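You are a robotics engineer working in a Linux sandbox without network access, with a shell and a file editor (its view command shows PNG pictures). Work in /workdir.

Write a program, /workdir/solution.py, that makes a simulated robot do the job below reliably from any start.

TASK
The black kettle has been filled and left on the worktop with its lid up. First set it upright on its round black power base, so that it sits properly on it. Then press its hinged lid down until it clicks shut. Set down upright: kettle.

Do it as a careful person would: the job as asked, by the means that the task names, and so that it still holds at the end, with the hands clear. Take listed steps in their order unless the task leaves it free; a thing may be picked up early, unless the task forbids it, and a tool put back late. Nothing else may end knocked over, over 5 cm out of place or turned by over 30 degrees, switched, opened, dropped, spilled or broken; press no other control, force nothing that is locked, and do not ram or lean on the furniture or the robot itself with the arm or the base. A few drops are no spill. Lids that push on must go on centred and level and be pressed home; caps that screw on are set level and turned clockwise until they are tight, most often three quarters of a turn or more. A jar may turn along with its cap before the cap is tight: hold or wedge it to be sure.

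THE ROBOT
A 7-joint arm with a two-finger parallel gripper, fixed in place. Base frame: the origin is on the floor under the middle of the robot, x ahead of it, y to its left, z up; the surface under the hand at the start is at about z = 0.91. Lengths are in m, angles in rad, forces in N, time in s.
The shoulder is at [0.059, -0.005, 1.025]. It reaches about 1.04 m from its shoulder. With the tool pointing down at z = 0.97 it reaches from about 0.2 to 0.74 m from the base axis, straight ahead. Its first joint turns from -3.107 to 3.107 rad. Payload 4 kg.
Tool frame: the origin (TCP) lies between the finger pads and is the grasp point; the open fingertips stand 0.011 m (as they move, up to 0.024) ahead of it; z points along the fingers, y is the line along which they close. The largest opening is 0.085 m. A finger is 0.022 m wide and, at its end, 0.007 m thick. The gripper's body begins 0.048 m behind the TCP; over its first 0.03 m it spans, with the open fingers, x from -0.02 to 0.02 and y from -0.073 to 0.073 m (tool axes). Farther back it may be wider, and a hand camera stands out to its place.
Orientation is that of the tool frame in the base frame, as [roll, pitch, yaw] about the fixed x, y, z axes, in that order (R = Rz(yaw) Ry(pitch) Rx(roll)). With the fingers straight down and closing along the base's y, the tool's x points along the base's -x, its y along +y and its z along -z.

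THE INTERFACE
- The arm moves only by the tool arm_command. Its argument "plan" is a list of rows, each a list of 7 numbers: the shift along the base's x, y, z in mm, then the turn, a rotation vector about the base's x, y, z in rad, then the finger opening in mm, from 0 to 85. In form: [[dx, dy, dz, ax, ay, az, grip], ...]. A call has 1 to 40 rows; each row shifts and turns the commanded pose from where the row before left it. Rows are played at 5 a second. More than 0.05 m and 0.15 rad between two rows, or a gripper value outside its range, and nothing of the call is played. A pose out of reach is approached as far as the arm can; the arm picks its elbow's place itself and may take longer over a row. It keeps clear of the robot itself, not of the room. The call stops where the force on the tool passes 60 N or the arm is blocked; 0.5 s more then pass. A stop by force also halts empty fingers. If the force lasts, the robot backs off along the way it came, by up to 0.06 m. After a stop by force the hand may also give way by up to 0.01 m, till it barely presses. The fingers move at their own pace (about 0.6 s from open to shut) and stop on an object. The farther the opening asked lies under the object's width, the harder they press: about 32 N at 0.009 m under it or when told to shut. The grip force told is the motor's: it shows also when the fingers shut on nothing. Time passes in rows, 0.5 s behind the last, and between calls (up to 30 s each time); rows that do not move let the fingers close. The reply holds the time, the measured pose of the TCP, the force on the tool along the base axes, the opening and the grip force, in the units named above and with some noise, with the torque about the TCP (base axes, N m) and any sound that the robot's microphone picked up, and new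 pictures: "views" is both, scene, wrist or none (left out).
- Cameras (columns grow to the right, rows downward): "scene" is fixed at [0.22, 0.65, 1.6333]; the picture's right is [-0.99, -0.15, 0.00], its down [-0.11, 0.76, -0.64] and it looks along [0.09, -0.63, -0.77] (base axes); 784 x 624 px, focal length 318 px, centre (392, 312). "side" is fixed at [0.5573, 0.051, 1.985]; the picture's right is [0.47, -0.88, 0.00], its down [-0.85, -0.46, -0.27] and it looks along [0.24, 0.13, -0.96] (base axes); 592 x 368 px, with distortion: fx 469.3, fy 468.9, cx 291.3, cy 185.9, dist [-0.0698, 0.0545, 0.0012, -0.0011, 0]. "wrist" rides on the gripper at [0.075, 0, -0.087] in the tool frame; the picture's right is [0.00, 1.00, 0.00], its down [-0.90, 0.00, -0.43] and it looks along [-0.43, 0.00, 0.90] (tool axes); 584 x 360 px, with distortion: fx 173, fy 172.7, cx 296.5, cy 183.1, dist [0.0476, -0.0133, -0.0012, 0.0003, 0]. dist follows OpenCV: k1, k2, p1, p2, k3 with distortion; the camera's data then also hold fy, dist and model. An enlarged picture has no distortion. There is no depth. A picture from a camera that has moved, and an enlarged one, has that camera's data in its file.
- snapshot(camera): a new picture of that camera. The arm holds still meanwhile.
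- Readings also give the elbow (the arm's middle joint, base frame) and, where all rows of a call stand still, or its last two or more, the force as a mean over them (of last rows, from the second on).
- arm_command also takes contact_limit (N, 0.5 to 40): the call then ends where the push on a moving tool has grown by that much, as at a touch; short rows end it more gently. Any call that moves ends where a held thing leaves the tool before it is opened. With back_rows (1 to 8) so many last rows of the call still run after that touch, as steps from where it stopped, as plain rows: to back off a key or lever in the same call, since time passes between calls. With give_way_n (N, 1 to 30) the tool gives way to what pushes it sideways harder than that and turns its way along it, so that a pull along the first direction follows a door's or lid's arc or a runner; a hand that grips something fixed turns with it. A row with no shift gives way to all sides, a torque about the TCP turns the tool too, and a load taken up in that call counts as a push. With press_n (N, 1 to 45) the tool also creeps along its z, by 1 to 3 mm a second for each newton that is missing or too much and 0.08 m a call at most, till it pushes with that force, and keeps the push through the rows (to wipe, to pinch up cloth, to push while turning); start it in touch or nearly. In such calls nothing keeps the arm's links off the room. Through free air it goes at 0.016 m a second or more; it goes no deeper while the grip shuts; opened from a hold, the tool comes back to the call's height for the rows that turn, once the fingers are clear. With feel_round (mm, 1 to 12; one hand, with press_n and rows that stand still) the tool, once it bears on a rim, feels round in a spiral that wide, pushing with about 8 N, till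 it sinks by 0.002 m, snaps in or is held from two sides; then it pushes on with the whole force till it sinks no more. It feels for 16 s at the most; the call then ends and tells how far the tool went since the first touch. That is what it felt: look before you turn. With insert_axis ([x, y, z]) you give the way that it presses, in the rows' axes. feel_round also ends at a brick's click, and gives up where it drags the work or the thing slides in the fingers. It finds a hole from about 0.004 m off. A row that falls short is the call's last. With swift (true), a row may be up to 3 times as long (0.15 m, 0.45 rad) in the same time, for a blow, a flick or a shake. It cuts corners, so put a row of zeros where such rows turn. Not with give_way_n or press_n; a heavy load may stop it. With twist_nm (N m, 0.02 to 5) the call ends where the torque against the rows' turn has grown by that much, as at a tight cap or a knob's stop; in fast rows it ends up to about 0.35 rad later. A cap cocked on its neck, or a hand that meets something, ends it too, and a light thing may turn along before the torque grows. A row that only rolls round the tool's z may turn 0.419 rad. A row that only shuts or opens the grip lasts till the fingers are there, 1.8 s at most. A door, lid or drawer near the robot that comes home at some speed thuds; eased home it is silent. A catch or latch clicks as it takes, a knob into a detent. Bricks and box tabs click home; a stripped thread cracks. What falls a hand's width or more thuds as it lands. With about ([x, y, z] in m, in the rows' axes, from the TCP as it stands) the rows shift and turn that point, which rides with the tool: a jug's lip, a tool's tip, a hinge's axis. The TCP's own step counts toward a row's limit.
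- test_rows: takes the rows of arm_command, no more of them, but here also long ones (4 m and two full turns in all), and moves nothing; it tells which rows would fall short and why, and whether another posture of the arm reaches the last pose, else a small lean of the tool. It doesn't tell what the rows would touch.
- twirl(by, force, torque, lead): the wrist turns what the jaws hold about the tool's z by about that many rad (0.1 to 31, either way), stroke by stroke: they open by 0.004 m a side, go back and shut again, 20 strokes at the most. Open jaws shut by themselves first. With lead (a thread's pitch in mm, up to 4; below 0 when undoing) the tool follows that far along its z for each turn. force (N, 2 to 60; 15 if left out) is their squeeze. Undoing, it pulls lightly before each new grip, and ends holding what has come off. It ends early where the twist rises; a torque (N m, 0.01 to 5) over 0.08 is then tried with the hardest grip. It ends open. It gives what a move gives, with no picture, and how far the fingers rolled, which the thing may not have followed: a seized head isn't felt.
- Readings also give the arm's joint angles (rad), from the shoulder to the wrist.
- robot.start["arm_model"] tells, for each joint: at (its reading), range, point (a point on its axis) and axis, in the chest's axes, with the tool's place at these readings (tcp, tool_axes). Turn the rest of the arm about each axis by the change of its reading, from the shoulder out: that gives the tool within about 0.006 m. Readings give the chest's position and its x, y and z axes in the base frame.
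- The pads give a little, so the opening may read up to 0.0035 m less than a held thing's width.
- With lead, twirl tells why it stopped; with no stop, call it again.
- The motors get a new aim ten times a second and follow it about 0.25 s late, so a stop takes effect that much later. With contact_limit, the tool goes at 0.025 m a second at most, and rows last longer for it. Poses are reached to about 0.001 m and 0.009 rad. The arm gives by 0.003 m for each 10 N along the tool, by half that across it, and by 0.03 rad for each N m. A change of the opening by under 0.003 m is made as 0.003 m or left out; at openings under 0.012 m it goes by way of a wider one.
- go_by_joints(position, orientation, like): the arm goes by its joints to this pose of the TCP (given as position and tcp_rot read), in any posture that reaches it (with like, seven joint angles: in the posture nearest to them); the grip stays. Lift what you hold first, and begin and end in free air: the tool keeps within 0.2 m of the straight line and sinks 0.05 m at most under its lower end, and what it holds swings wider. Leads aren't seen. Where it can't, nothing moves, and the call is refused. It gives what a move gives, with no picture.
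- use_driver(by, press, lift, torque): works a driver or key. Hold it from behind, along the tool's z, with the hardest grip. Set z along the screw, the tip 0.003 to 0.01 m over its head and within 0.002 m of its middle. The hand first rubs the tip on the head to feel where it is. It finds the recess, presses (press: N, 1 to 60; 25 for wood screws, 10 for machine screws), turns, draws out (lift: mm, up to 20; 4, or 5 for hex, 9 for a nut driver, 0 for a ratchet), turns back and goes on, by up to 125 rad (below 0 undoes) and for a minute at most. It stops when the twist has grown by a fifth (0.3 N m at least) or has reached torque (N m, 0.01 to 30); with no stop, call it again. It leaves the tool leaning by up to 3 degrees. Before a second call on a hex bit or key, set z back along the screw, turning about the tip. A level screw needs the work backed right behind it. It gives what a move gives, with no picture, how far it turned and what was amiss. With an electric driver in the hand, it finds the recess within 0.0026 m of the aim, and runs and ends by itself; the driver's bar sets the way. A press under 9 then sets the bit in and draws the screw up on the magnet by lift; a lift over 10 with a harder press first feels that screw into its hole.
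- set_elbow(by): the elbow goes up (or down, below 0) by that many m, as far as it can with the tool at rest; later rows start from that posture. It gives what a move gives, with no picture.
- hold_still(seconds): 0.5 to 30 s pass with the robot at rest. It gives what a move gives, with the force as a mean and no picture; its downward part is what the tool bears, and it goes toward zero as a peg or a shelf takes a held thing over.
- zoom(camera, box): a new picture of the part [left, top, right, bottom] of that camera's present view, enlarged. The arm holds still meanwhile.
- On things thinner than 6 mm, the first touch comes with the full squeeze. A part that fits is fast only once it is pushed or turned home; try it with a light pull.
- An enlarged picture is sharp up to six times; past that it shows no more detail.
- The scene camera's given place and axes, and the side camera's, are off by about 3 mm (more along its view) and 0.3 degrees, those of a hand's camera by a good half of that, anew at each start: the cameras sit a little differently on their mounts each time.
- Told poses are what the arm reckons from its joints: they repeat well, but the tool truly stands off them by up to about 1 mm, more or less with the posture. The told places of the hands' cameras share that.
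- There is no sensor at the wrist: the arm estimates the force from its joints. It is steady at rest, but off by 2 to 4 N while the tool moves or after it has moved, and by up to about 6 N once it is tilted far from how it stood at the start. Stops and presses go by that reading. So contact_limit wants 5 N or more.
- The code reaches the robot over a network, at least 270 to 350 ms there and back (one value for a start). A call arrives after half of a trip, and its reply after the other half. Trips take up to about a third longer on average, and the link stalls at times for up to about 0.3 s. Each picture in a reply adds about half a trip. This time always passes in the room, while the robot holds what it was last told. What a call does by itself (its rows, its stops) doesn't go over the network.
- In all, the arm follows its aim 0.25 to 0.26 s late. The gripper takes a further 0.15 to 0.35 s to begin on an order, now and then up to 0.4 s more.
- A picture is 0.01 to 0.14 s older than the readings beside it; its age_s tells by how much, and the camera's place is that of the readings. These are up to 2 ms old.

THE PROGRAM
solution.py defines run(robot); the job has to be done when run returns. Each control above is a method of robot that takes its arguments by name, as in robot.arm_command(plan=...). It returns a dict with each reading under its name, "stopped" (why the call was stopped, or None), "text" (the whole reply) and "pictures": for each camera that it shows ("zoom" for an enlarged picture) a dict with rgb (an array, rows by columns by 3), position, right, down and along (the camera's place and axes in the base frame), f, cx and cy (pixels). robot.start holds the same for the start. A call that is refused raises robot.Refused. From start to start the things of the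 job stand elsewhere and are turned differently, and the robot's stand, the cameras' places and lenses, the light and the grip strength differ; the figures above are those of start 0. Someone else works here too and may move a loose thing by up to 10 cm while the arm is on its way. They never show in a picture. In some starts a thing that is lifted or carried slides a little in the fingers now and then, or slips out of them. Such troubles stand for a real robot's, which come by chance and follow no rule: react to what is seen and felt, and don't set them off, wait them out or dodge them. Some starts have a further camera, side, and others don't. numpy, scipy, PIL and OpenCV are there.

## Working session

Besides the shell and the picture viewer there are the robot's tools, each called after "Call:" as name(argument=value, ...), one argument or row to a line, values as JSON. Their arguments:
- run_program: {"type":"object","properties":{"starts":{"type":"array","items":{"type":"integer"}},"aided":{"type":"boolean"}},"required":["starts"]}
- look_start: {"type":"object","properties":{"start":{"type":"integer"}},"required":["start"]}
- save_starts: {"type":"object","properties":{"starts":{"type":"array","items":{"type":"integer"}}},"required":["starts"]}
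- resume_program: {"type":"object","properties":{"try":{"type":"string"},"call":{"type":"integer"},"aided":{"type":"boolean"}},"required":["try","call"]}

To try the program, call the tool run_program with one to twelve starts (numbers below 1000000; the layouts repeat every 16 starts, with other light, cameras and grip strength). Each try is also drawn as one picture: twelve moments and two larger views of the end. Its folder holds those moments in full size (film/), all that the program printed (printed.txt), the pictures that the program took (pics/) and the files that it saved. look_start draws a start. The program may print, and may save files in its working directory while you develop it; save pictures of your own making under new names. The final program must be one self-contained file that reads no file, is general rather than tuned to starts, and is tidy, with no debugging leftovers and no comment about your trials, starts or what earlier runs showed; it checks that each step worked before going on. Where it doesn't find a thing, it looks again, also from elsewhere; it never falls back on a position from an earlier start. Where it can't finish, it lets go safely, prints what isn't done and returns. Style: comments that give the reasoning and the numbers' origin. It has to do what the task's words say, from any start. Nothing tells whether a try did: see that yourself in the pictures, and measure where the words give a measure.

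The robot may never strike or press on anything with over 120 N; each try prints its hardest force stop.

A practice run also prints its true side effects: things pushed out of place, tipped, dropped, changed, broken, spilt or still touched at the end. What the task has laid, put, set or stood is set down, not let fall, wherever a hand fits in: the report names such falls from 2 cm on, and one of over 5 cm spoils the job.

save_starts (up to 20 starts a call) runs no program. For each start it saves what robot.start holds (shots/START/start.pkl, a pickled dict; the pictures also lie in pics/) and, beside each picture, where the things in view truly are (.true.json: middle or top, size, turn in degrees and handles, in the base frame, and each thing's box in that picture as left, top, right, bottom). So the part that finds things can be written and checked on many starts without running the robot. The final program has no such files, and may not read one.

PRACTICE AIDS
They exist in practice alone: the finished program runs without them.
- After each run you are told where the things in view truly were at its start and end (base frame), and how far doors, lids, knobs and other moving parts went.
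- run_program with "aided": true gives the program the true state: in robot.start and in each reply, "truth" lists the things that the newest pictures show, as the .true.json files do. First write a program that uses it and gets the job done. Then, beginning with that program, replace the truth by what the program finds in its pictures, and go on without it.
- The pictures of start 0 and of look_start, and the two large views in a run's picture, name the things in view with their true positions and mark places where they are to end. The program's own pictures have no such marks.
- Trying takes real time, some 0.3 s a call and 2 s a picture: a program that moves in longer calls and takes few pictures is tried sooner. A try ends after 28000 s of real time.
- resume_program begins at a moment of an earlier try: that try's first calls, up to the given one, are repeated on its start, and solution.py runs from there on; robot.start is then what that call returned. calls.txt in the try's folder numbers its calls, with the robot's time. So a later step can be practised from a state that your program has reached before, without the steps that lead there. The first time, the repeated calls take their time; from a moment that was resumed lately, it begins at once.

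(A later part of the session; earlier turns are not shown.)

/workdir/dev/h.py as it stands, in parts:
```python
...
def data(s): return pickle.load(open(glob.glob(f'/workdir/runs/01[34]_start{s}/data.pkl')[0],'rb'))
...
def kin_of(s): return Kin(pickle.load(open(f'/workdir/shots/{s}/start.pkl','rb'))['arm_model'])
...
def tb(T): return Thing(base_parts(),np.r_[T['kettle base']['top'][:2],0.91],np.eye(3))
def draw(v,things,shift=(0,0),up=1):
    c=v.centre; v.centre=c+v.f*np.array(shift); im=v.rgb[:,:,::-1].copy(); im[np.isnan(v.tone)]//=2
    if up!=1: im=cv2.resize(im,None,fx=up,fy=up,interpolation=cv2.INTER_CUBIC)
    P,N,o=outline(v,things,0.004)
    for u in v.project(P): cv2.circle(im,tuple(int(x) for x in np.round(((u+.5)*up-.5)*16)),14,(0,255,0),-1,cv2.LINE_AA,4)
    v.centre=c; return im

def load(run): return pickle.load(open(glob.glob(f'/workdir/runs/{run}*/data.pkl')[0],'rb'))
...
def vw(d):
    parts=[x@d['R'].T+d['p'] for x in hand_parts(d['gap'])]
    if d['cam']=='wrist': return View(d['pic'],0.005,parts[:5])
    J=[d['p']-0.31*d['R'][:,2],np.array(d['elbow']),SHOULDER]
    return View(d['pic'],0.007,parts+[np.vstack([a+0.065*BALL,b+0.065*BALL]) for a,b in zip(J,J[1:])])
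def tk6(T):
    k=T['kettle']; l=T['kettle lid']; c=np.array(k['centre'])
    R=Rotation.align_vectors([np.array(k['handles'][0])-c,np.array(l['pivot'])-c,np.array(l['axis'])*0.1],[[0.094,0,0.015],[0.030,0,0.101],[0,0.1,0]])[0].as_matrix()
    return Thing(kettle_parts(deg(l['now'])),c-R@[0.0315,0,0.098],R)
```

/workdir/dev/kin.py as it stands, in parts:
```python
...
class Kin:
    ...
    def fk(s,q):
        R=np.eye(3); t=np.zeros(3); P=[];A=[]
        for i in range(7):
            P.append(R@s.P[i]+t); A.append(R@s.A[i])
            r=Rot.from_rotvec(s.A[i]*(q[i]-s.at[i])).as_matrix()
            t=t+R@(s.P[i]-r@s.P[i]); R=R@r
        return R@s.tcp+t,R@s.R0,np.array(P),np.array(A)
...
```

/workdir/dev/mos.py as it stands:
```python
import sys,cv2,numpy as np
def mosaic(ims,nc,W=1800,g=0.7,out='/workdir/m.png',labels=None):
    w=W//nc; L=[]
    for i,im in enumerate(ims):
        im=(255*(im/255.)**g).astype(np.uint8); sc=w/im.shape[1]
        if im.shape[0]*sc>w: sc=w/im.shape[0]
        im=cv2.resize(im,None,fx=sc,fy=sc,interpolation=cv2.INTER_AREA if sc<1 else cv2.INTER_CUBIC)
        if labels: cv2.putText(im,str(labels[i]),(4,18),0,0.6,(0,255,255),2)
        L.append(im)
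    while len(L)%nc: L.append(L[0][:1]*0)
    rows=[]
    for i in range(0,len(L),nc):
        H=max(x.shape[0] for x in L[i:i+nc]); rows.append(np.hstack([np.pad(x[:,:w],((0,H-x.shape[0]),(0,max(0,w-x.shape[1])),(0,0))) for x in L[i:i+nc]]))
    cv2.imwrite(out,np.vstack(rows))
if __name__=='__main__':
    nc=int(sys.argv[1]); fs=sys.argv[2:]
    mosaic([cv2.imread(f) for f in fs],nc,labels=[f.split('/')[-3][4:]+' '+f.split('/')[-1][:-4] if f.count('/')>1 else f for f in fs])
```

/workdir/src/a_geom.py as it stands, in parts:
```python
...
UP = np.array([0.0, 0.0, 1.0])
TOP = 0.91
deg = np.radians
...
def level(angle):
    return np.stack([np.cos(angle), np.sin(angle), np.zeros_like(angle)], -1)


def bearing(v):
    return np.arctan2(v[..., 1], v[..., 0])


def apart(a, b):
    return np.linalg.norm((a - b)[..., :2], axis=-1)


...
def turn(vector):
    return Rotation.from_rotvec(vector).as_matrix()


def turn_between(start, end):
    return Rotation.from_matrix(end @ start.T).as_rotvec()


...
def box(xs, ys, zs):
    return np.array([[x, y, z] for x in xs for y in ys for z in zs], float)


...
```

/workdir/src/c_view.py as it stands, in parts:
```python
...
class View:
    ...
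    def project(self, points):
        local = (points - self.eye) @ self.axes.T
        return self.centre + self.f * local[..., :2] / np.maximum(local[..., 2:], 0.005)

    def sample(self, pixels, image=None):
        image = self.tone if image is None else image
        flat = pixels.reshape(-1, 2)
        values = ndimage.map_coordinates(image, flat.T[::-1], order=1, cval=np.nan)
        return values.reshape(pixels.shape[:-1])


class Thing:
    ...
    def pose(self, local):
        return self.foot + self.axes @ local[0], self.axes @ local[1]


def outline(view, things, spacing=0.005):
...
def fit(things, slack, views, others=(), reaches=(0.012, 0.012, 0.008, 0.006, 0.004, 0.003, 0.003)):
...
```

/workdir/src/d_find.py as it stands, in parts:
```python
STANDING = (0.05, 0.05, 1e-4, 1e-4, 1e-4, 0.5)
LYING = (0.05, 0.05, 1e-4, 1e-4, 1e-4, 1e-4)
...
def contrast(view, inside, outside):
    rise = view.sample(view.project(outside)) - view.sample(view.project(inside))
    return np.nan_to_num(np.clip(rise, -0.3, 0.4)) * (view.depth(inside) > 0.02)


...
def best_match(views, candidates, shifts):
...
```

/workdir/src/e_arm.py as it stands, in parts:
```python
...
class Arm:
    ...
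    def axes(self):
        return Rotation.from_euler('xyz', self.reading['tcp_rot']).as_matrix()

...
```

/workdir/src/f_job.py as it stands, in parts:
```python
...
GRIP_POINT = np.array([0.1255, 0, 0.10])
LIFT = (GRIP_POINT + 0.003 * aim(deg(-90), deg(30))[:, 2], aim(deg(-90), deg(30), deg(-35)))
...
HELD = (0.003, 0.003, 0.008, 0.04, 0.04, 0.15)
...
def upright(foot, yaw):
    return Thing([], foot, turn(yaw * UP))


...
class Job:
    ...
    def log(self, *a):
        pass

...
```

```bash
cd /workdir && cat > dev/q1.py <<'E'
exec(open('dev/h.py').read())
K=kin_of(13); print(K.P, K.A, K.tcp)
def torque(q,load=14.5):
    p,R,P,A=K.fk(q); S,E,W=P[1],P[3],P[5]
    ax=R@LIFT[1].T; foot=p-ax@LIFT[0]
    ms=[(1.1636,S+(E-S)*0.25),(1.1636,S+(E-S)*0.78),(0.93,E+(W-E)*0.24),(0.678,E+(W-E)*0.86),(0.678,W+0.046*R[:,2]),(0.5,W+0.135*R[:,2]),(1.1,W+0.22*R[:,2]),(load/9.81,foot+0.1*UP)]
    t=lambda j,ms:abs(sum(np.cross(c-P[j],-9.81*m*UP)@A[j] for m,c in ms))
    return t(1,ms),t(2,ms[1:]),t(3,ms[2:]),t(4,ms[3:]),t(5,ms[4:]),apart(foot,0),E
for q in ([-0.18,0.68,0.04,1.38,-1.35,0.38,2.14],[0.03,0.67,0.42,1.37,-1.48,0.56,2.11],[0.03,0.71,0.42,1.31,-1.46,0.57,2.05],[0.04,0.75,0.45,1.23,-1.4,0.58,1.97]): print(np.round(torque(q)[:6],3))
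def posture(tcp,axes,psi):
    S=K.P[1]; up=np.linalg.norm(K.P[3]-S); fo=np.linalg.norm(K.P[5]-K.P[3]); ha=np.linalg.norm(K.tcp-K.P[5])
    reach=tcp-ha*axes[:,2]-S; L=np.linalg.norm(reach)
    el=np.arccos((L*L-up*up-fo*fo)/(2*up*fo)); lean=np.arccos(reach[2]/L)-np.arcsin(fo*np.sin(el)/L)
    Ru=turn(psi*reach/L)@turn(bearing(reach)*UP)@turn([0,lean,0])
    a,b,c=Rotation.from_matrix(Ru).as_euler('ZYZ')
    rest=turn([0,-el,0])@Ru.T@axes@turn(np.pi*UP)
    ws=[(np.arctan2(-s*rest[1,2],s*rest[0,2]),s*np.arccos(rest[2,2]),np.arctan2(-s*rest[2,1],-s*rest[2,0])) for s in (1,-1)]
    return np.r_[a,b,-c,el,ws[0]]
for r in (0.89,0.92,0.95):
  for yaw in (105,130):
    for psi in (-60,-45,-30,0,30,45,60):
        k=upright(r*level(deg(-14))+0.943*UP,deg(yaw)); p,R=k.pose(LIFT); q=posture(p,R,deg(psi)); t=torque(q)
        print(r,yaw,psi,np.round(q,2),np.round(t[:5],1),'E',np.round(t[6],2),'err %.3f'%np.linalg.norm(K.fk(q)[0]-p))
E
python3 dev/q1.py
```

```text
[[0.06  0.    0.896]
 [0.055 0.002 1.025]
 [0.079 0.09  1.215]
 [0.112 0.18  1.402]
 [0.286 0.068 1.425]
 [0.373 0.009 1.439]
 [0.373 0.009 1.271]] [[ 0.     0.     1.   ]
 [ 0.945 -0.326  0.   ]
 [-0.141 -0.408 -0.902]
 [ 0.556  0.721 -0.413]
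 [-0.82   0.559 -0.126]
 [ 0.563  0.826  0.   ]
 [-0.    -0.     1.   ]] [0.373 0.009 1.129]
[36.295  0.616 19.215  1.005  1.153  0.889]
[35.532  3.541 18.906  2.153  1.478  0.889]
[36.508  3.59  18.914  2.196  1.697  0.902]
[37.449  4.054 18.985  2.108  2.398  0.919]
0.89 105 -60 [ 0.27  1.04  1.29  1.38 -2.05  1.23  2.14] [34.7 12.8 10.5  5.8  1.2] E [0.41 0.09 1.23] err 0.019
0.89 105 -45 [ 0.2   0.91  1.03  1.38 -1.9   1.05  2.23] [35.1 10.1 13.9  5.1  0.6] E [0.39 0.06 1.28] err 0.016
0.89 105 -30 [ 0.08  0.8   0.73  1.38 -1.75  0.87  2.28] [35.8  6.6 16.5  4.2  0.2] E [0.36 0.02 1.32] err 0.013
0.89 105 0 [-0.31  0.7  -0.    1.38 -1.39  0.49  2.28] [36.4  1.8 19.   1.8  0.2] E [ 0.32 -0.09  1.35] err 0.006
0.89 105 30 [-0.69  0.8  -0.73  1.38 -0.3   0.19  1.53] [33.6 10.2 17.2  0.6  4.8] E [ 0.28 -0.2   1.32] err 0.006
0.89 105 45 [-0.81  0.91 -1.03  1.38  0.75  0.24  0.64] [32.3 13.6 14.8  1.7  6.8] E [ 0.28 -0.24  1.29] err 0.009
0.89 105 60 [-0.88  1.04 -1.29  1.38  1.25  0.4   0.31] [31.7 16.2 11.6  2.6  6.2] E [ 0.28 -0.28  1.24] err 0.012
0.89 130 -60 [-0.05  1.09  1.22  1.13 -2.02  1.7   2.34] [37.9  7.5  8.4  6.9  0.2] E [ 0.43 -0.03  1.21] err 0.017
0.89 130 -45 [-0.11  0.98  0.96  1.13 -1.81  1.55  2.4 ] [37.9  5.3 11.8  6.7  0.6] E [ 0.41 -0.05  1.25] err 0.015
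0.89 130 -30 [-0.21  0.9   0.66  1.13 -1.6   1.39  2.42] [38.   2.4 14.4  6.4  0.7] E [ 0.38 -0.08  1.28] err 0.012
0.89 130 0 [-0.51  0.82 -0.    1.13 -1.16  1.08  2.36] [37.   4.6 17.2  5.3  0.3] E [ 0.33 -0.15  1.31] err 0.006
0.89 130 30 [-0.8   0.9  -0.66  1.13 -0.6   0.83  2.11] [34.2 11.7 16.   3.9  1.4] E [ 0.28 -0.24  1.29] err 0.006
0.89 130 45 [-0.9   0.98 -0.96  1.13 -0.25  0.77  1.91] [32.9 14.6 13.9  3.2  2.7] E [ 0.27 -0.28  1.26] err 0.009
0.89 130 60 [-0.97  1.09 -1.22  1.13  0.12  0.76  1.68] [32.2 16.9 11.1  2.6  4.1] E [ 0.26 -0.31  1.23] err 0.012
0.92 105 -60 [ 0.21  1.06  1.25  1.25 -2.03  1.18  2.08] [36.8 12.2 10.5  5.5  1.6] E [0.42 0.07 1.22] err 0.018
0.92 105 -45 [ 0.14  0.95  0.99  1.25 -1.87  1.02  2.15] [37.2  9.6 14.1  4.9  1.1] E [0.4  0.04 1.27] err 0.016
0.92 105 -30 [ 0.03  0.85  0.69  1.25 -1.7   0.85  2.2 ] [37.8  6.2 16.9  4.   0.8] E [0.38 0.   1.3 ] err 0.013
0.92 105 0 [-0.3   0.76  0.    1.25 -1.27  0.51  2.15] [38.1  1.9 19.4  1.9  1.1] E [ 0.34 -0.09  1.33] err 0.006
0.92 105 30 [-0.64  0.85 -0.69  1.25 -0.23  0.26  1.46] [35.8  9.9 17.5  0.4  5.1] E [ 0.31 -0.19  1.31] err 0.006
0.92 105 45 [-0.75  0.95 -0.99  1.25  0.59  0.29  0.82] [34.7 13.2 14.9  1.4  6.8] E [ 0.3  -0.24  1.28] err 0.009
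0.92 105 60 [-0.82  1.06 -1.25  1.25  1.1   0.42  0.48] [34.1 15.7 11.6  2.2  6.6] E [ 0.3  -0.27  1.23] err 0.012
0.92 130 -60 [-0.1   1.12  1.19  0.97 -2.03  1.64  2.26] [39.7  6.2  8.5  6.9  0.4] E [ 0.44 -0.05  1.2 ] err 0.017
0.92 130 -45 [-0.16  1.03  0.92  0.97 -1.81  1.51  2.31] [39.8  4.2 12.   6.7  0. ] E [ 0.42 -0.07  1.24] err 0.014
0.92 130 -30 [-0.25  0.96  0.63  0.97 -1.59  1.37  2.33] [39.7  1.5 14.8  6.4  0.1] E [ 0.39 -0.09  1.26] err 0.011
0.92 130 0 [-0.49  0.9  -0.    0.97 -1.12  1.1   2.27] [38.8  4.9 17.6  5.4  0.3] E [ 0.35 -0.16  1.29] err 0.006
0.92 130 30 [-0.74  0.96 -0.63  0.97 -0.56  0.9   2.05] [36.5 11.3 16.3  4.1  1.8] E [ 0.31 -0.24  1.27] err 0.007
0.92 130 45 [-0.83  1.03 -0.92  0.97 -0.23  0.84  1.88] [35.5 14.  14.1  3.5  2.9] E [ 0.3  -0.27  1.24] err 0.009
0.92 130 60 [-0.89  1.12 -1.19  0.97  0.12  0.83  1.69] [34.9 16.1 11.1  3.   4. ] E [ 0.29 -0.3   1.21] err 0.012
0.95 105 -60 [ 0.15  1.09  1.22  1.1  -2.01  1.14  2.  ] [38.9 11.2 10.6  5.2  2.1] E [0.43 0.05 1.21] err 0.017
0.95 105 -45 [ 0.09  0.99  0.95  1.1  -1.83  0.99  2.06] [39.3  8.7 14.3  4.6  1.7] E [0.41 0.02 1.25] err 0.015
0.95 105 -30 [-0.01  0.91  0.66  1.1  -1.64  0.84  2.09] [39.7  5.5 17.2  3.9  1.5] E [ 0.39 -0.01  1.28] err 0.012
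0.95 105 0 [-0.3   0.83 -0.    1.1  -1.15  0.53  2.01] [39.9  2.  19.8  1.9  2.1] E [ 0.36 -0.1   1.31] err 0.005
0.95 105 30 [-0.59  0.91 -0.66  1.1  -0.18  0.33  1.42] [38.   9.5 17.8  0.1  5.3] E [ 0.33 -0.19  1.29] err 0.006
0.95 105 45 [-0.69  0.99 -0.95  1.1   0.47  0.35  0.95] [37.1 12.6 15.1  1.   6.7] E [ 0.32 -0.23  1.26] err 0.009
0.95 105 60 [-0.75  1.09 -1.22  1.1   0.95  0.46  0.65] [36.5 14.9 11.5  1.7  6.8] E [ 0.33 -0.26  1.22] err 0.012
0.95 130 -60 [-0.17  1.16  1.15  0.79 -2.04  1.58  2.17] [41.6  4.4  8.6  6.7  1. ] E [ 0.44 -0.07  1.19] err 0.016
0.95 130 -45 [-0.22  1.09  0.88  0.79 -1.81  1.47  2.21] [41.6  2.7 12.2  6.6  0.7] E [ 0.42 -0.09  1.21] err 0.014
0.95 130 -30 [-0.29  1.03  0.6   0.79 -1.57  1.36  2.22] [41.4  0.3 15.1  6.3  0.6] E [ 0.41 -0.11  1.24] err 0.011
0.95 130 0 [-0.48  0.98  0.    0.79 -1.08  1.14  2.17] [40.6  5.2 18.   5.4  1. ] E [ 0.37 -0.17  1.26] err 0.006
0.95 130 30 [-0.68  1.03 -0.6   0.79 -0.52  0.97  1.98] [38.9 10.7 16.5  4.4  2.2] E [ 0.34 -0.23  1.24] err 0.007
0.95 130 45 [-0.75  1.09 -0.88  0.79 -0.21  0.93  1.85] [38.2 13.  14.2  3.9  3. ] E [ 0.33 -0.26  1.22] err 0.009
0.95 130 60 [-0.8   1.16 -1.15  0.79  0.11  0.93  1.71] [37.7 14.7 11.   3.5  3.9] E [ 0.32 -0.28  1.2 ] err 0.012
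```

```bash
cd /workdir && python3 - <<'E'
exec(open('dev/h.py').read())
for r in sorted(glob.glob('runs/01[7-9]*')+glob.glob('runs/020*')):
    try: D=pickle.load(open(r+'/data.pkl','rb'))
    except Exception as e: print(r,e); continue
    print(r,' '.join(d['cam'][0]+(':'+d['tag'] if 'tag' in d else '') for d in D))
D=load('020_start2'); ims=[]
for i,d in enumerate(D):
    if d.get('tag') in('ready','match'):
        for e in D[i-1:i+1]: ims.append(draw(vw(e),[tk6(d['truth']),tb(d['truth'])]))
mosaic([ims[i] for i in (0,1,2,3,8,9,12,13,22,23)],4,W=1800)
E
```

```text
runs/017_start10 w s:survey w s:find kettle w s:ready w s:find kettle w s w s:base
runs/017_start3 w s:survey w s:find kettle w s w s:base w s:ready w s:hold w s:hold w s:seated?
runs/017_start8 w s:survey w s:find kettle w s w s:base w s:ready w s:hold w s:hold w s:hold w s:seated?
runs/018_start3 w s:survey w s:find kettle w s w s:base w s:ready w s:hold s:step s:step s:step s:step s:step s:step s:step s:step s:step s:step s:step s:step s:step s:step w s:hold s:step s:step s:step s:step w s:hold s:step s:step
runs/019_start13 w s:survey w s:find w s w s:cord w s:ready w s:hold w s:hold w s:hold w s:hold w s:hold w s:hold w s:hold w s:hold w s:seated?
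runs/019_start14 w s:survey w s:find w s w s:cord w s:ready w s:hold w s:hold w s:hold w s:hold w s:hold w s:hold w s:hold w s:hold w s:hold w s:hold
runs/019_start2 w s:survey w s:find w s:ready w s:find w s:ready w s:find w s:ready w s:find w s:ready w s:find w s:ready w s:find w s:ready
runs/020_start13 w s:survey w s:find w s w s:cord w s:ready w s:match w s:match w s:match w s:match w s:match w s:match w s:match w s:match w s:match w s:seated? w s:seated?
runs/020_start14 w s:survey w s:find w s w s:cord w s:ready w s:match w s:match w s:match w s:match w s:match w s:match w s:match w s:match w s:match w s:match w s:seated?
runs/020_start2 w s:survey w s:find w s w s:cord w s:ready w s:match w s:match w s:match w s:match w s:match w s:match w s:match w s:match w s:match w s:match w s:match w s:seated?
```

View /workdir/m.png

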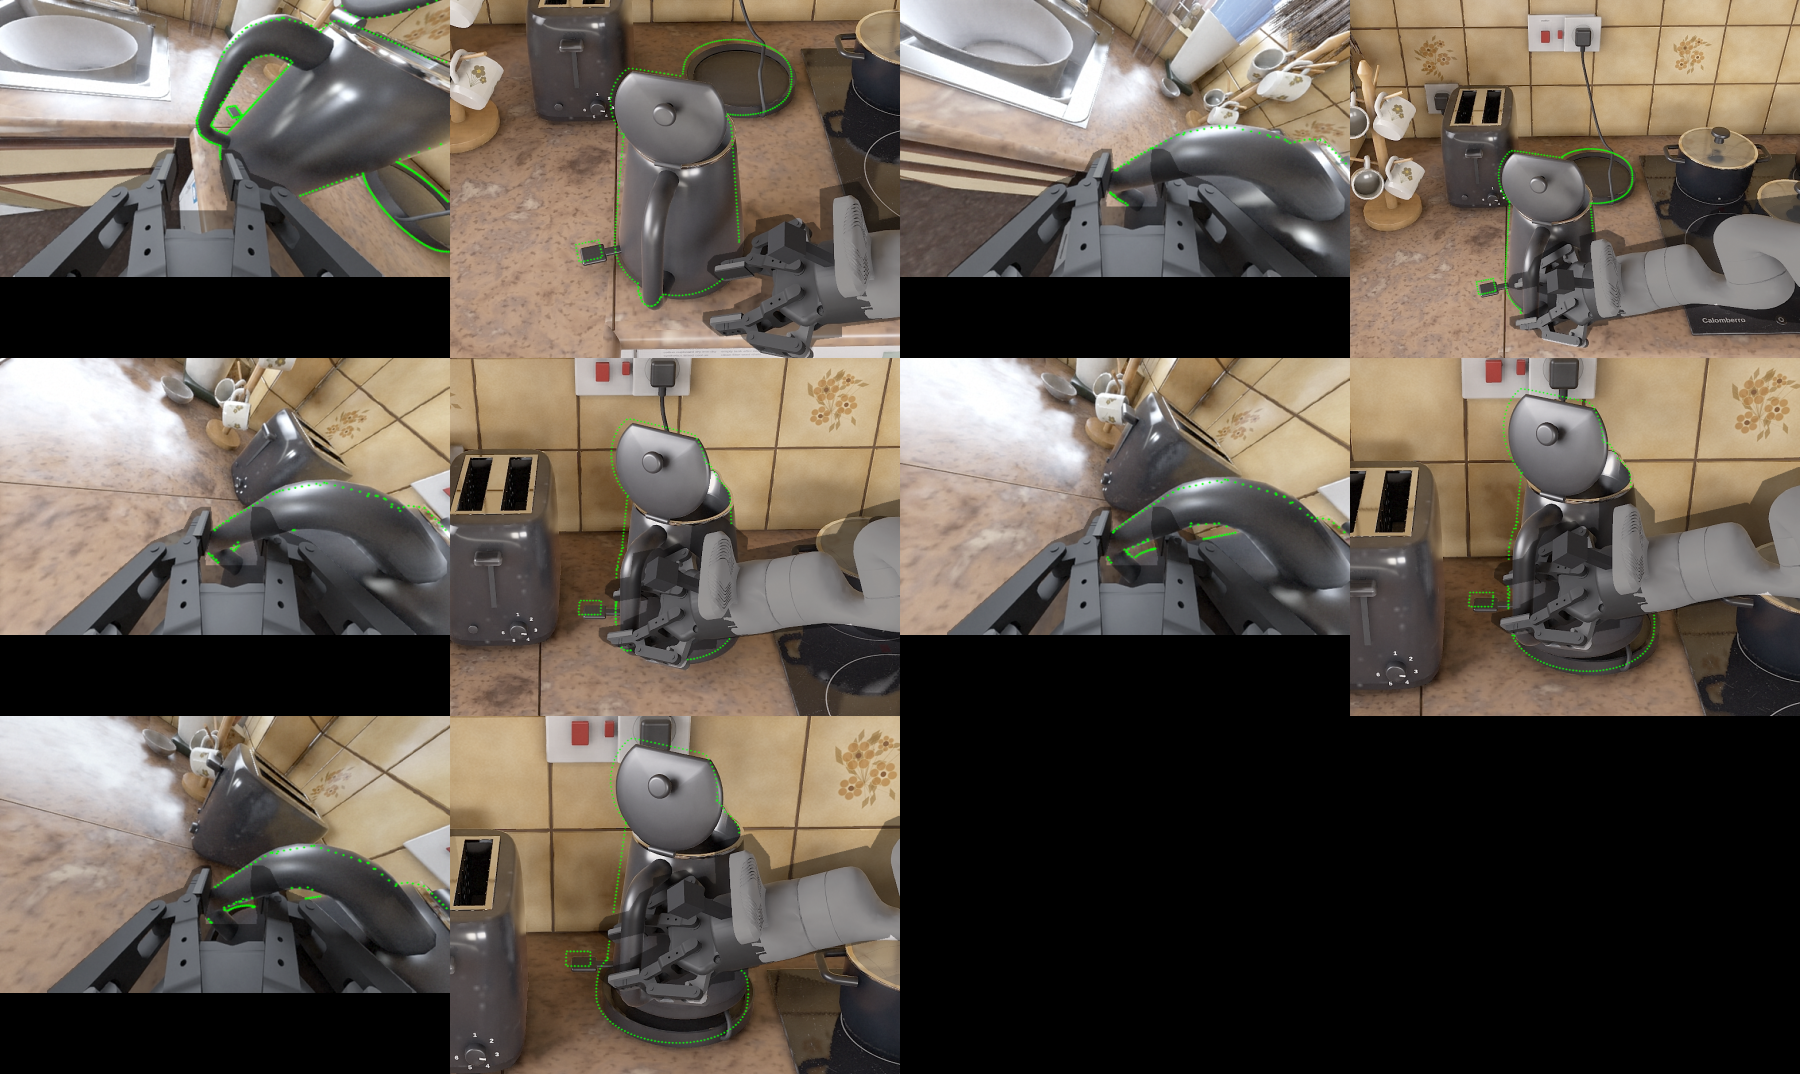

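```bash
cd /workdir && cat > dev/b1.py <<'E'
exec(open('dev/h.py').read())
def track(run,variant,verbose=False):
    D=load(run); errs=[]; hold=LIFT; skew=np.zeros(2); base=None
    for i,d in enumerate(D):
        tag=d.get('tag')
        if tag=='ready':
            k=tk6(d['truth']); k=Thing(k.parts,np.r_[k.foot[:2]+0.002,TOP],turn(k.yaw*UP))
            skew=fit([k],[STANDING],[vw(D[i-1]),vw(d)])[1]; hold=LIFT; base=tb(d['truth']); parts=k.parts
        if tag in('hold','match'):
            w,s=vw(D[i-1]),vw(d); s.centre=s.centre+s.f*skew; s.mount_error=variant['se']; w.mount_error=variant['we']
            views=[s]+[w]*variant['w']
            axes=d['R']@hold[1].T; foot=d['p']-axes@hold[0]
            bar=foot+axes@GRIP_POINT
            if variant.get('anchor'):
                # nominal bar point, keep slide
                nom=d['p']+d['R']@LIFT[1].T@(GRIP_POINT-LIFT[0]); dl=nom-bar; dl-=axes[:,2]*(dl@axes[:,2]); foot=foot+dl; bar=bar+dl
            sw=[turn(a*UP) for a in deg(np.arange(-39,40,3))]
            m=best_match(views[:variant.get('mv',2)],[Thing(parts,bar+t@(foot-bar),t@axes) for t in sw],box([0],[0],np.arange(-0.03,0.007,0.003)))
            m.pivot=GRIP_POINT
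            fit([m,base],[variant['slack'],(0.008,0.008,*LYING[2:])],views,reaches=variant.get('reaches',(0.012,0.012,0.008,0.006,0.004,0.003,0.003)))
            hold=(d['p']-m.foot)@m.axes,m.axes.T@d['R']
            t=tk6(d['truth']); b=tb(d['truth'])
            e=np.r_[(m.foot-t.foot)*1000,np.degrees(turn_between(t.axes,m.axes)),((m.foot-base.foot)-(t.foot-b.foot))[:2]*1000,m.support]
            errs.append(e)
            if verbose: print(run,np.round(e,1),'slide',np.round(((d['p']-t.foot)@t.axes-LIFT[0])*1000,1),'droop',np.round(np.degrees(turn_between(d['R']@LIFT[1].T,t.axes)@t.axes),1),'Bs%.2f'%base.support)
    return errs
RUNS=['017_start3','017_start8','019_start13','019_start14','020_start13','020_start14','020_start2']
if __name__=='__main__':
  V={'both':dict(se=0.001,we=0.005,w=1,slack=HELD),
   'scene':dict(se=0.0005,we=0.005,w=0,slack=(0.002,0.002,0.008,0.02,0.02,0.15),anchor=1),
   'loose w':dict(se=0.0005,we=0.03,w=1,slack=(0.002,0.002,0.008,0.02,0.02,0.15),anchor=1,mv=1)}
  for n,v in V.items():
    E=np.vstack([track(r,v,n=='scene') for r in RUNS]); print(n,'\n mean',E.mean(0).round(1),'\n rms ',np.sqrt((E**2).mean(0)).round(1),'\n max ',abs(E).max(0).round(1))
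E
time python3 dev/b1.py
```

```text
both 
 mean [-0.9 -1.5 -7.2  0.2 -0.1 -1.9 -1.5 -3.   0.5] 
 rms  [ 8.9 14.8 13.4  1.2  1.7  8.  10.1 15.1  0.5] 
 max  [ 38.8 104.7  45.    3.7   8.3  51.3  46.8 106.7   0.7]
017_start3 [ 0.2 -0.7 -1.3  0.   0.4 -0.2 -2.   0.4  0.7] slide [-0.2  0.2 -0. ] droop [-1.1  2.   0.3] Bs0.68
017_start3 [ -35.6 -105.9  -13.8    2.1   -1.5  -51.4  -38.3 -104.9    0.1] slide [ 6.3  7.  21.5] droop [ 2.6  3.1 66.4] Bs0.34
017_start8 [-0.8 -1.2 -5.9  0.3  1.9 -0.9 -5.3  2.   0.4] slide [-2.  -3.3 -0.2] droop [-1.2  1.5  0.9] Bs0.75
017_start8 [ -4.   -2.  -19.1   0.2   1.5  -2.  -11.1   1.1   0.2] slide [-1.5 -2.4  0.6] droop [-0.8  1.5  0.6] Bs0.48
017_start8 [  0.6  -0.9 -17.7   0.1   1.1  -0.5  -5.    2.3   0.2] slide [-1.6 -2.9  0.2] droop [-0.6  1.4  0.5] Bs0.68
019_start13 [ 0.6 -0.3 -2.1  0.1  0.2 -0.   0.  -3.3  0.7] slide [-0.9 -0.9  1. ] droop [-1.2  1.6  2.2] Bs0.35
019_start13 [ 2.7  0.9 -1.2  0.2 -0.5  0.6  1.7 -1.8  0.7] slide [-1.5 -0.9  1.4] droop [-1.2  1.2  2.7] Bs0.35
019_start13 [ 2.3  0.8 -1.3 -0.1 -0.2  0.6  1.3 -2.   0.7] slide [-1.1 -1.5  1. ] droop [-2.   1.2  4. ] Bs0.00
019_start13 [ 2.5  0.2 -0.7 -0.1 -0.5  0.2  2.2 -3.4  0.6] slide [-1.4 -1.6  1.3] droop [-2.3  1.   4.9] Bs0.38
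019_start13 [-0.9 -2.  -2.8 -0.   0.6 -1.3 -1.7 -4.6  0.7] slide [-1.5 -0.9  1.8] droop [-3.1  1.9  6. ] Bs0.54
019_start13 [-1.7 -2.4 -2.2 -0.2  0.9 -1.3 -2.8 -4.7  0.6] slide [-2.1 -0.5  3.1] droop [-4.8  2.6 21.4] Bs0.62
019_start13 [ 1.4  0.7 -4.6  1.1  0.4 -1.2  0.1 -1.5  0.5] slide [-3.2 -2.2  5.9] droop [ 0.2  2.8 25.4] Bs0.60
019_start13 [ 10.4   1.  -21.1   4.5  -6.5  -4.6   9.1  -1.2   0.2] slide [-3.9 -2.2  9.3] droop [ 8.1  0.4 26.3] Bs0.62
019_start14 [  2.    1.3 -18.5   1.2   0.8   1.4   1.1  -0.8   0.3] slide [-1.4  0.7  2.3] droop [0.2 2.  0.6] Bs0.66
019_start14 [-34.5 -16.4 -41.9   1.2   0.3 -18.1 -34.8 -19.1   0.2] slide [-0.6  0.2  3.9] droop [0.9 1.8 0.1] Bs0.63
019_start14 [-11.8  -5.4 -41.8   1.6   1.1  -6.1 -12.3  -8.    0.1] slide [-0.2 -0.1  3.7] droop [ 1.4  2.  -0.8] Bs0.41
019_start14 [  3.9  10.4 -34.5   1.1   0.9   4.5   4.2   7.4   0.2] slide [-1.3 -0.   3.2] droop [ 1.1  1.7 -0.3] Bs0.41
019_start14 [  2.1   5.2 -30.1   1.    0.4   1.4   1.    3.9   0.3] slide [-1.3 -0.9  2.6] droop [ 1.5  1.5 -0.5] Bs0.66
019_start14 [ -0.6   4.8 -38.1   0.1   3.1   2.6  -2.    3.2   0.3] slide [-0.8 -0.8  5.7] droop [-1.6  2.6  2.3] Bs0.65
019_start14 [ -6.1  -0.3 -26.4  -0.4   3.5   0.6  -7.5  -1.8   0.2] slide [-1.3 -0.3  5.4] droop [-2.8  2.7  4.4] Bs0.64
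019_start14 [ -6.8  -1.3 -33.5  -0.6   3.8   0.3  -8.1  -2.4   0.2] slide [-1.3 -0.3  5.8] droop [-3.1  2.9  5.7] Bs0.62
019_start14 [ -8.   -2.8 -32.2  -1.3   4.   -0.   -9.3  -4.3   0.1] slide [-1.  -0.9  6.2] droop [-3.7  2.6  7.1] Bs0.64
019_start14 [ -4.8   1.7 -45.4  -1.5   4.3   3.   -6.    0.3   0.2] slide [-0.7 -0.6  6.2] droop [-4.4  2.8  7.7] Bs0.64
020_start13 [ 1.6 -0.  -1.1 -0.  -0.2  0.1  2.4 -1.6  0.7] slide [-1.2 -1.1  0.8] droop [-1.2  0.9  2.3] Bs0.35
020_start13 [ 0.9  1.3 -0.3  0.1  0.1  0.5  1.7 -0.2  0.7] slide [-0.1 -1.8 -0.3] droop [-1.   0.6  2.4] Bs0.00
020_start13 [ 2.7 -0.2 -1.8  0.  -0.   0.6  3.6 -1.7  0.7] slide [-0.7 -1.6  1.2] droop [-0.8  0.8  2.4] Bs0.00
020_start13 [ 4.   0.3 -2.5  0.2 -0.1  0.9  2.6 -2.   0.7] slide [-0.8 -1.7  0.2] droop [-1.   1.   2.5] Bs0.54
020_start13 [-23.8  -5.2 -18.1   0.1  -0.2 -12.  -25.2  -8.1   0.2] slide [-1.4 -1.9  1.4] droop [-1.1  1.2  3.1] Bs0.56
020_start13 [-22.8  -4.2 -23.7   0.4  -0.6 -11.7 -24.2  -7.1   0.2] slide [-0.9 -1.9  0.9] droop [-1.   1.2  2.4] Bs0.56
020_start13 [-17.4  -5.6 -23.1  -0.1   1.5  -8.1 -17.7  -8.6   0.3] slide [-1.4 -2.3  0.8] droop [-3.2  1.4  6.7] Bs0.58
020_start13 [-20.4  -6.1 -22.4  -0.    2.8  -7.7 -20.7  -8.    0.3] slide [-1.7 -1.3  0.5] droop [-4.7  1.9  8.9] Bs0.50
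020_start13 [ -3.7   0.1 -28.    0.1   2.5  -0.2  -3.7  -2.7   0.3] slide [-0.9 -2.   1. ] droop [-4.6  2.6  9.9] Bs0.49
020_start14 [-0.2  1.5 -3.2  0.3  0.5 -0.  -1.2 -0.3  0.5] slide [-0.4  0.4  3. ] droop [0.2 2.4 0.6] Bs0.65
020_start14 [ 2.4 -1.1 -6.3 -0.2  0.4 -0.8  2.1 -3.8  0.6] slide [-2.5 -3.8 18.3] droop [2.7 1.3 6. ] Bs0.67
020_start14 [ 1.4  0.4 -3.5 -0.4  0.5 -0.4  1.5 -2.4  0.7] slide [-2.3 -4.8 18.3] droop [2.  2.  6.3] Bs0.57
020_start14 [ 3.3 -0.4 -3.9 -0.1  0.1 -0.2  4.2 -3.6  0.7] slide [-3.  -4.2 18.7] droop [1.2 1.6 9.5] Bs0.40
020_start14 [ 2.3 -0.7 -3.5 -0.5  0.4 -0.4  1.  -2.2  0.7] slide [-2.6 -4.  18.6] droop [ 0.5  1.5 10.4] Bs0.54
020_start14 [ 1.7 -0.1 -6.6  0.4  0.6 -1.   0.8 -1.6  0.7] slide [-2.6 -3.8 18.2] droop [1.4 2.  8.9] Bs0.66
020_start14 [ 1.  -0.2 -5.7  0.1  1.1 -0.8 -0.2 -1.7  0.7] slide [-2.9 -4.  18.1] droop [-0.2  2.  12.2] Bs0.68
020_start14 [ 1.2 -0.  -5.6  0.1  0.8 -0.7  0.2 -1.3  0.7] slide [-2.9 -3.8 18.3] droop [-0.4  1.9 13.7] Bs0.67
020_start14 [ 2.1 -0.8 -5.1  0.   0.6 -0.7  1.4 -1.9  0.7] slide [-3.5 -3.7 18.2] droop [-0.5  1.6 13.6] Bs0.68
020_start14 [ 1.5 -0.3 -4.9  0.   0.8 -0.9  1.1 -1.6  0.7] slide [-3.1 -4.2 18.5] droop [-0.6  1.7 13.8] Bs0.68
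020_start2 [ 6.2  4.3 -1.7  1.2 -0.7  3.2  9.3  3.   0.4] slide [-0.7  2.5  2. ] droop [ 0.6  1.7 -0.3] Bs0.61
020_start2 [-1.3 -1.6 -0.7 -0.1  0.2  0.4  1.6 -2.9  0.7] slide [-1.2  2.8  1.8] droop [ 0.6  1.4 -1. ] Bs0.62
020_start2 [-0.4 -1.4  0.2 -0.4 -0.   0.5  1.  -0.9  0.7] slide [-0.8  1.9  1.7] droop [ 1.2  1.1 -1.5] Bs0.39
020_start2 [-1.4 -0.9 -0.7 -0.1  0.1  0.3 -0.3 -0.9  0.6] slide [-0.7  1.9  2.3] droop [ 3.   1.5 -4.8] Bs0.08
020_start2 [ 0.1 -2.  -1.3 -0.3 -0.   0.8  1.2 -0.9  0.7] slide [-0.8  1.9  1.9] droop [ 4.5  1.2 -8.4] Bs0.69
020_start2 [ 1.4 -0.7 -2.1  0.  -0.3  0.7  3.1 -0.1  0.6] slide [-0.4  1.3  2. ] droop [  6.5   1.6 -12. ] Bs0.74
020_start2 [-2.5 -1.2 -1.6 -0.   0.2 -0.3 -1.  -0.2  0.7] slide [-0.2  1.7  5.5] droop [  4.8   2.  -11.7] Bs0.73
020_start2 [-1.5 -3.6 -2.2 -0.5  0.3  0.1 -0.3 -2.5  0.7] slide [-1.3  1.5  6.7] droop [  3.8   1.3 -10.7] Bs0.71
020_start2 [ 0.1 -1.7 -2.2 -0.  -0.   0.6  1.7 -1.2  0.7] slide [-0.9  1.6  7.4] droop [  4.5   1.6 -11.9] Bs0.68
020_start2 [  2.1  -2.4 -21.7  -0.3  -0.8   0.5   3.3  -1.5   0.3] slide [-1.2  0.9  7. ] droop [  5.    1.2 -12.4] Bs0.68
020_start2 [  2.   -2.2 -22.1  -0.2  -0.6   0.7   3.1  -1.6   0.3] slide [-1.1  1.5  7.1] droop [  5.    1.5 -13. ] Bs0.66
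scene 
 mean [ -2.7  -2.8 -12.5   0.2   0.6  -2.   -3.3  -4.    0.5] 
 rms  [ 9.6 15.  18.2  0.9  1.7  8.1 10.2 15.   0.5] 
 max  [ 35.6 105.9  45.4   4.5   6.5  51.4  38.3 104.9   0.7]
loose w 
 mean [ -2.9  -3.  -12.4   0.1   0.3  -2.4  -3.5  -4.3   0.5] 
 rms  [11.6 16.4 18.2  0.8  1.4  9.2 12.2 17.   0.5] 
 max  [ 47.4 113.3  45.8   3.1   6.3  55.3  47.7 116.2   0.7]
real	0m17.072s
user	0m17.061s
sys	0m0.212s
```

```bash
cd /workdir && ls shots/15 shots/15/pics; python3 - <<'E'
import pickle,numpy as np
for s in list(range(32))+[37,53,1005,999999]:
    d=pickle.load(open(f'shots/{s}/start.pkl','rb')); print(s,np.round(d['pictures']['scene']['position'],2),round(d['pictures']['scene']['f']),'side' in d['pictures'] and np.round(d['pictures']['side']['position'],2),end=' | ' if s%2==0 else '\n')
E
```

```text
shots/15:
pics
start.pkl

shots/15/pics:
000_scene.json
000_scene.png
000_scene.true.json
000_side.json
000_side.png
000_side.true.json
000_wrist.json
000_wrist.png
000_wrist.true.json
0 [0.22 0.65 1.63] 318 [0.56 0.05 1.98] | 1 [0.22 0.65 1.79] 302 [0.53 0.22 2.01]
2 [0.22 0.65 1.63] 330 [0.66 0.3  1.98] | 3 [0.22 0.65 1.79] 316 [0.66 0.21 1.98]
4 [0.22 0.65 1.79] 402 [0.66 0.27 1.99] | 5 [0.05 0.65 1.63] 303 [ 0.39 -0.04  2.09]
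6 [0.05 0.5  1.63] 305 [0.5  0.18 1.97] | 7 [0.22 0.65 1.79] 321 [0.59 0.18 1.99]
8 [0.05 0.65 1.79] 378 [0.62 0.3  1.95] | 9 [0.4  0.5  1.63] 402 [0.47 0.24 1.96]
10 [0.4  0.5  1.79] 395 [0.83 0.19 1.94] | 11 [0.22 0.65 1.79] 389 [0.66 0.02 1.99]
12 [0.22 0.5  1.63] 321 [0.63 0.16 1.97] | 13 [0.05 0.65 1.63] 314 [0.41 0.18 1.95]
14 [0.22 0.5  1.79] 364 [0.63 0.17 1.99] | 15 [ 0.05 -0.5   1.63] 397 [0.4  0.17 1.91]
16 [0.22 0.65 1.63] 353 [0.78 0.29 1.97] | 17 [0.4  0.5  1.79] 398 [0.35 0.21 1.97]
18 [0.05 0.65 1.79] 337 [0.75 0.35 1.95] | 19 [0.4  0.65 1.79] 312 [0.67 0.22 1.98]
20 [0.22 0.65 1.79] 366 [0.69 0.2  2.01] | 21 [0.05 0.65 1.63] 381 [ 0.44 -0.04  2.09]
22 [0.4  0.5  1.79] 369 [0.44 0.14 1.95] | 23 [0.4  0.5  1.79] 397 [0.56 0.27 1.96]
24 [0.05 0.65 1.63] 379 [0.45 0.22 1.93] | 25 [0.4  0.65 1.79] 381 [0.68 0.21 1.98]
26 [0.22 0.65 1.63] 321 [0.62 0.16 1.98] | 27 [0.22 0.65 1.79] 299 [0.61 0.19 1.98]
28 [0.22 0.5  1.63] 382 [0.65 0.18 1.97] | 29 [0.05 0.65 1.63] 387 [0.63 0.29 1.96]
30 [0.05 0.65 1.63] 353 [0.65 0.19 1.98] | 31 [0.05 0.65 1.79] 297 [0.54 0.11 1.96]
37 [0.05 0.65 1.63] 362 [ 0.37 -0.12  2.11]
53 [0.22 0.65 1.63] 362 [ 0.64 -0.07  2.08]
1005 [ 0.05 -0.5   1.63] 350 [0.46 0.19 1.97]
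999999 [0.4  0.5  1.79] 341 [0.4  0.1  1.92]
```

```bash
cd /workdir && cat > dev/b2.py <<'E'
exec(open('dev/h.py').read())
ims=[]
for run,ns in (('017_start8',(1,)),('019_start14',(0,1,4)),('020_start13',(4,)),('020_start2',(9,))):
    D=load(run); n=0
    for i,d in enumerate(D):
        tag=d.get('tag')
        if tag=='ready':
            k=tk6(d['truth']); k=Thing(k.parts,np.r_[k.foot[:2]+0.002,TOP],turn(k.yaw*UP))
            skew=fit([k],[STANDING],[vw(D[i-1]),vw(d)])[1]
        if tag in('hold','match'):
            if n in ns:
                s=vw(d); s.centre=s.centre+s.f*skew; t=tk6(d['truth'])
                P,N,_=outline(s,[t],0.01); sc=[]
                for z in np.arange(-0.03,0.011,0.003):
                    m=P+z*UP; a=0.006*N@s.axes[:2]; sc.append(contrast(s,m-a,m+a).sum()/(len(P)+10))
                print(run,n,np.round(np.array(sc)*100).astype(int))
                ims.append(draw(s,[t]))
            n+=1
mosaic(ims,3,W=1800)
E
python3 dev/b2.py
```

```text
017_start8 1 [ 2  2  4  5  7  8  9  9  6  9 11 10 11 13]
019_start14 0 [20 21 22 21 19 16 19 20 17 16 14 12  9  9]
019_start14 1 [5 7 6 7 7 6 8 7 9 7 6 5 5 5]
019_start14 4 [20 21 21 19 16 16 19 18 24 25 27 24 18 15]
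020_start13 4 [16 14 15 13 11 13 17 18 16 15 15 14  8 10]
020_start2 9 [ 8 14 18 18 18 17 15 12 10 11 12 15 13 16]
```

View /workdir/m.png

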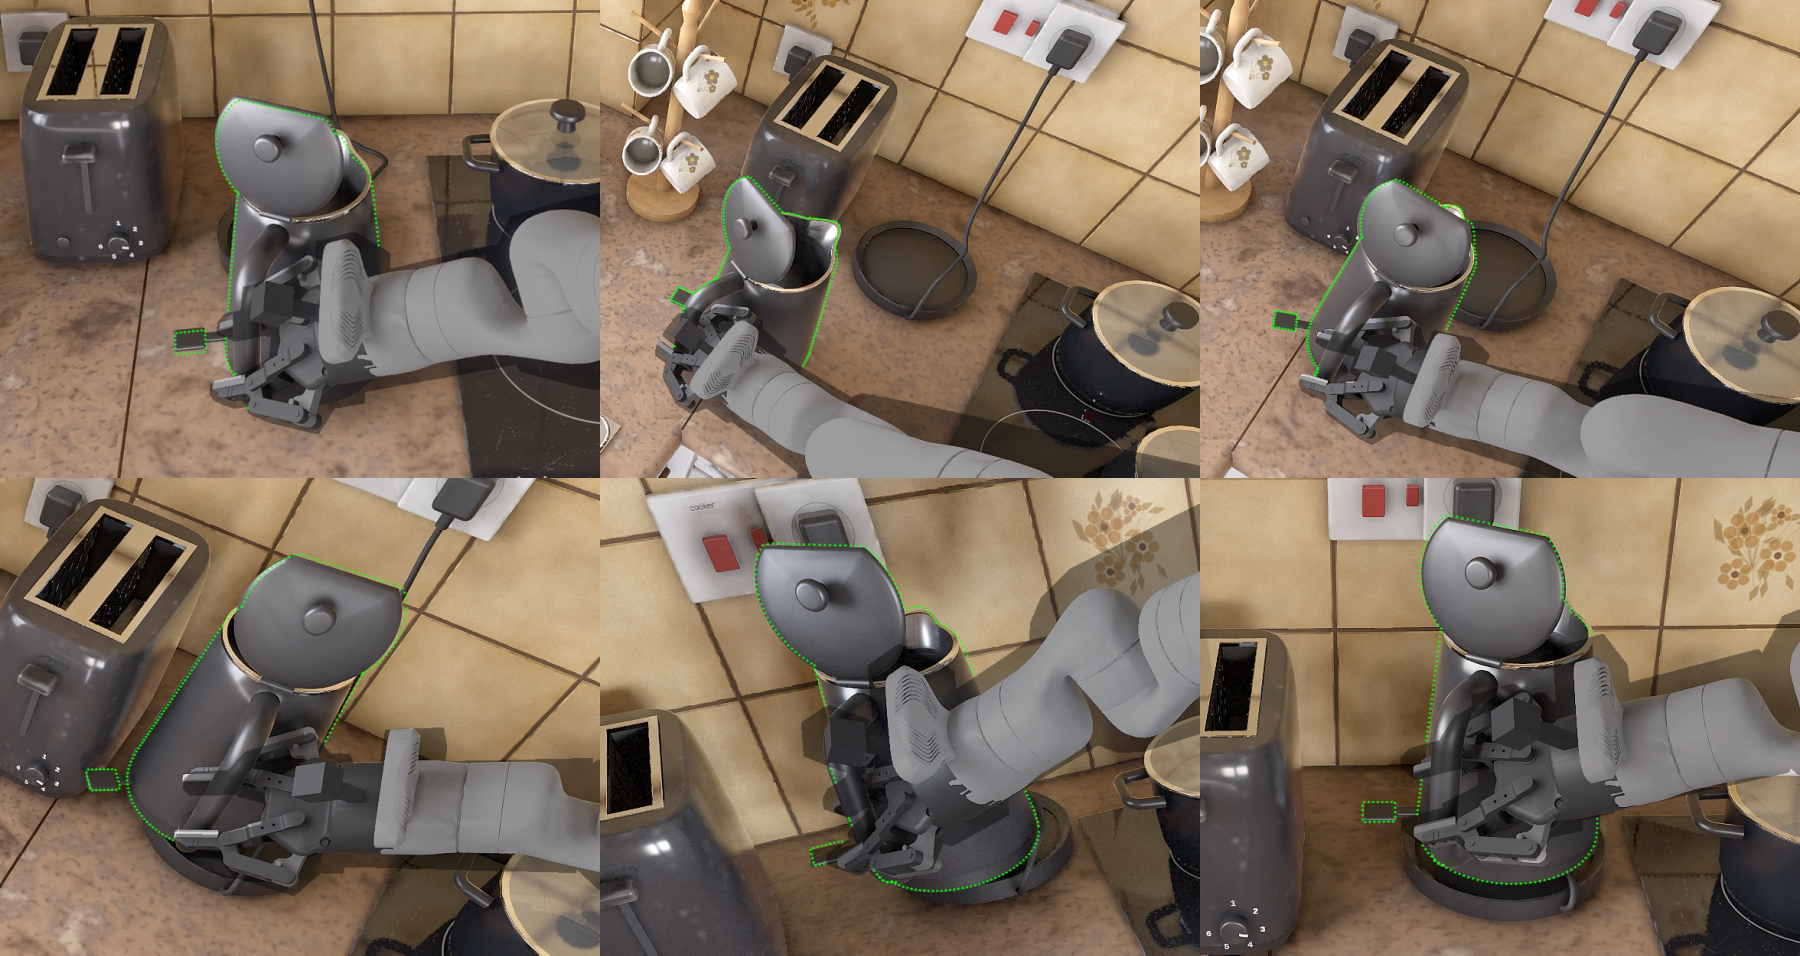

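```bash
cd /workdir && cat > dev/b3.py <<'E'
exec(open('dev/b1.py').read().split("if __name__")[0])
_V=View.__init__
def set_tone(w):
    def init(self,*a):
        _V(self,*a); self.tone=self.log@np.float32(w)
    View.__init__=init
def mk(width,mode,cap):
  def bm(views,candidates,shifts):
    tried=[]
    for thing in candidates:
        score=np.zeros(len(shifts))
        for view in views:
            points,normals,_=outline(view,[thing],0.005)
            moved,across=points+shifts[:,None],width*normals@view.axes[:2]
            r=np.nan_to_num(view.sample(view.project(moved+across))-view.sample(view.project(moved-across)))
            r=np.clip(r,-0.75*cap,cap) if mode==0 else np.minimum(np.maximum(r,-0.4*r),cap)
            score+=r.sum(1)/(len(points)+10)
        thing.foot=thing.foot+shifts[score.argmax()]; tried.append((score.max(),thing))
    return max(tried,key=lambda p:p[0])[1]
  return bm
v=dict(se=0.0005,we=0.005,w=0,slack=(0.002,0.002,0.008,0.02,0.02,0.15),anchor=1,reaches=(0.006,0.005,0.004,0.003,0.003))
for tone in ([1.5,0,-0.5],[2,0,-1.3],[2.5,0,-2]):
  set_tone(tone)
  for width,mode,cap in ((0.003,0,0.3),(0.003,1,0.3),(0.002,1,0.25)):
    best_match=mk(width,mode,cap)
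    E=np.vstack([track(r,v) for r in RUNS]); E=np.delete(E,1,0); bad=np.linalg.norm(E[:,:3],axis=1)>9
    print(tone,width,mode,'bad',bad.sum(),'mean',E[~bad].mean(0).round(1),'rms',np.sqrt((E[~bad]**2).mean(0)).round(1),'mins %.2f'%E[~bad,-1].min())
E
time python3 dev/b3.py
```

```text
[1.5, 0, -0.5] 0.003 0 bad 18 mean [ 1.3 -0.2 -2.7  0.   0.2  0.1  1.4 -2.1  0.6] rms [2.2 1.3 3.4 0.3 0.5 0.8 2.9 2.7 0.6] mins 0.47
[1.5, 0, -0.5] 0.003 1 bad 3 mean [ 1.1 -0.3 -2.4 -0.   0.3  0.1  0.8 -1.7  0.6] rms [1.9 1.2 3.1 0.4 0.5 0.7 2.6 2.5 0.6] mins 0.47
[1.5, 0, -0.5] 0.002 1 bad 6 mean [ 1.  -0.4 -2.3 -0.   0.3  0.   0.8 -1.8  0.7] rms [2.  1.4 3.  0.3 0.5 0.7 2.7 2.7 0.7] mins 0.49
[2, 0, -1.3] 0.003 0 bad 7 mean [ 1.6 -0.1 -2.1 -0.   0.2  0.3  1.  -1.6  0.7] rms [2.7 1.5 2.9 0.4 0.6 0.7 2.9 2.7 0.7] mins 0.44
[2, 0, -1.3] 0.003 1 bad 1 mean [ 1.7  0.  -1.9 -0.   0.2  0.3  0.8 -1.5  0.7] rms [3.  1.5 2.8 0.6 0.7 1.  3.  2.5 0.7] mins 0.27
[2, 0, -1.3] 0.002 1 bad 2 mean [ 2.1  0.1 -1.7 -0.1  0.1  0.4  1.3 -1.4  0.7] rms [2.9 1.3 2.5 0.6 0.4 1.  2.7 2.4 0.7] mins 0.27
[2.5, 0, -2] 0.003 0 bad 3 mean [ 2.2 -0.  -1.4 -0.2  0.   0.4  0.9 -1.2  0.7] rms [3.  1.3 2.5 0.5 0.5 0.8 2.8 2.4 0.7] mins 0.45
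[2.5, 0, -2] 0.003 1 bad 2 mean [ 2.3 -0.1 -1.5 -0.2 -0.   0.3  0.9 -1.2  0.7] rms [3.1 1.3 2.6 0.7 0.5 1.  2.7 2.4 0.7] mins 0.29
[2.5, 0, -2] 0.002 1 bad 2 mean [ 2.3 -0.1 -1.4 -0.2 -0.   0.3  1.  -1.2  0.7] rms [3.1 1.3 2.5 0.7 0.5 1.  2.7 2.4 0.7] mins 0.29
real	0m38.222s
user	0m37.273s
sys	0m1.148s
```

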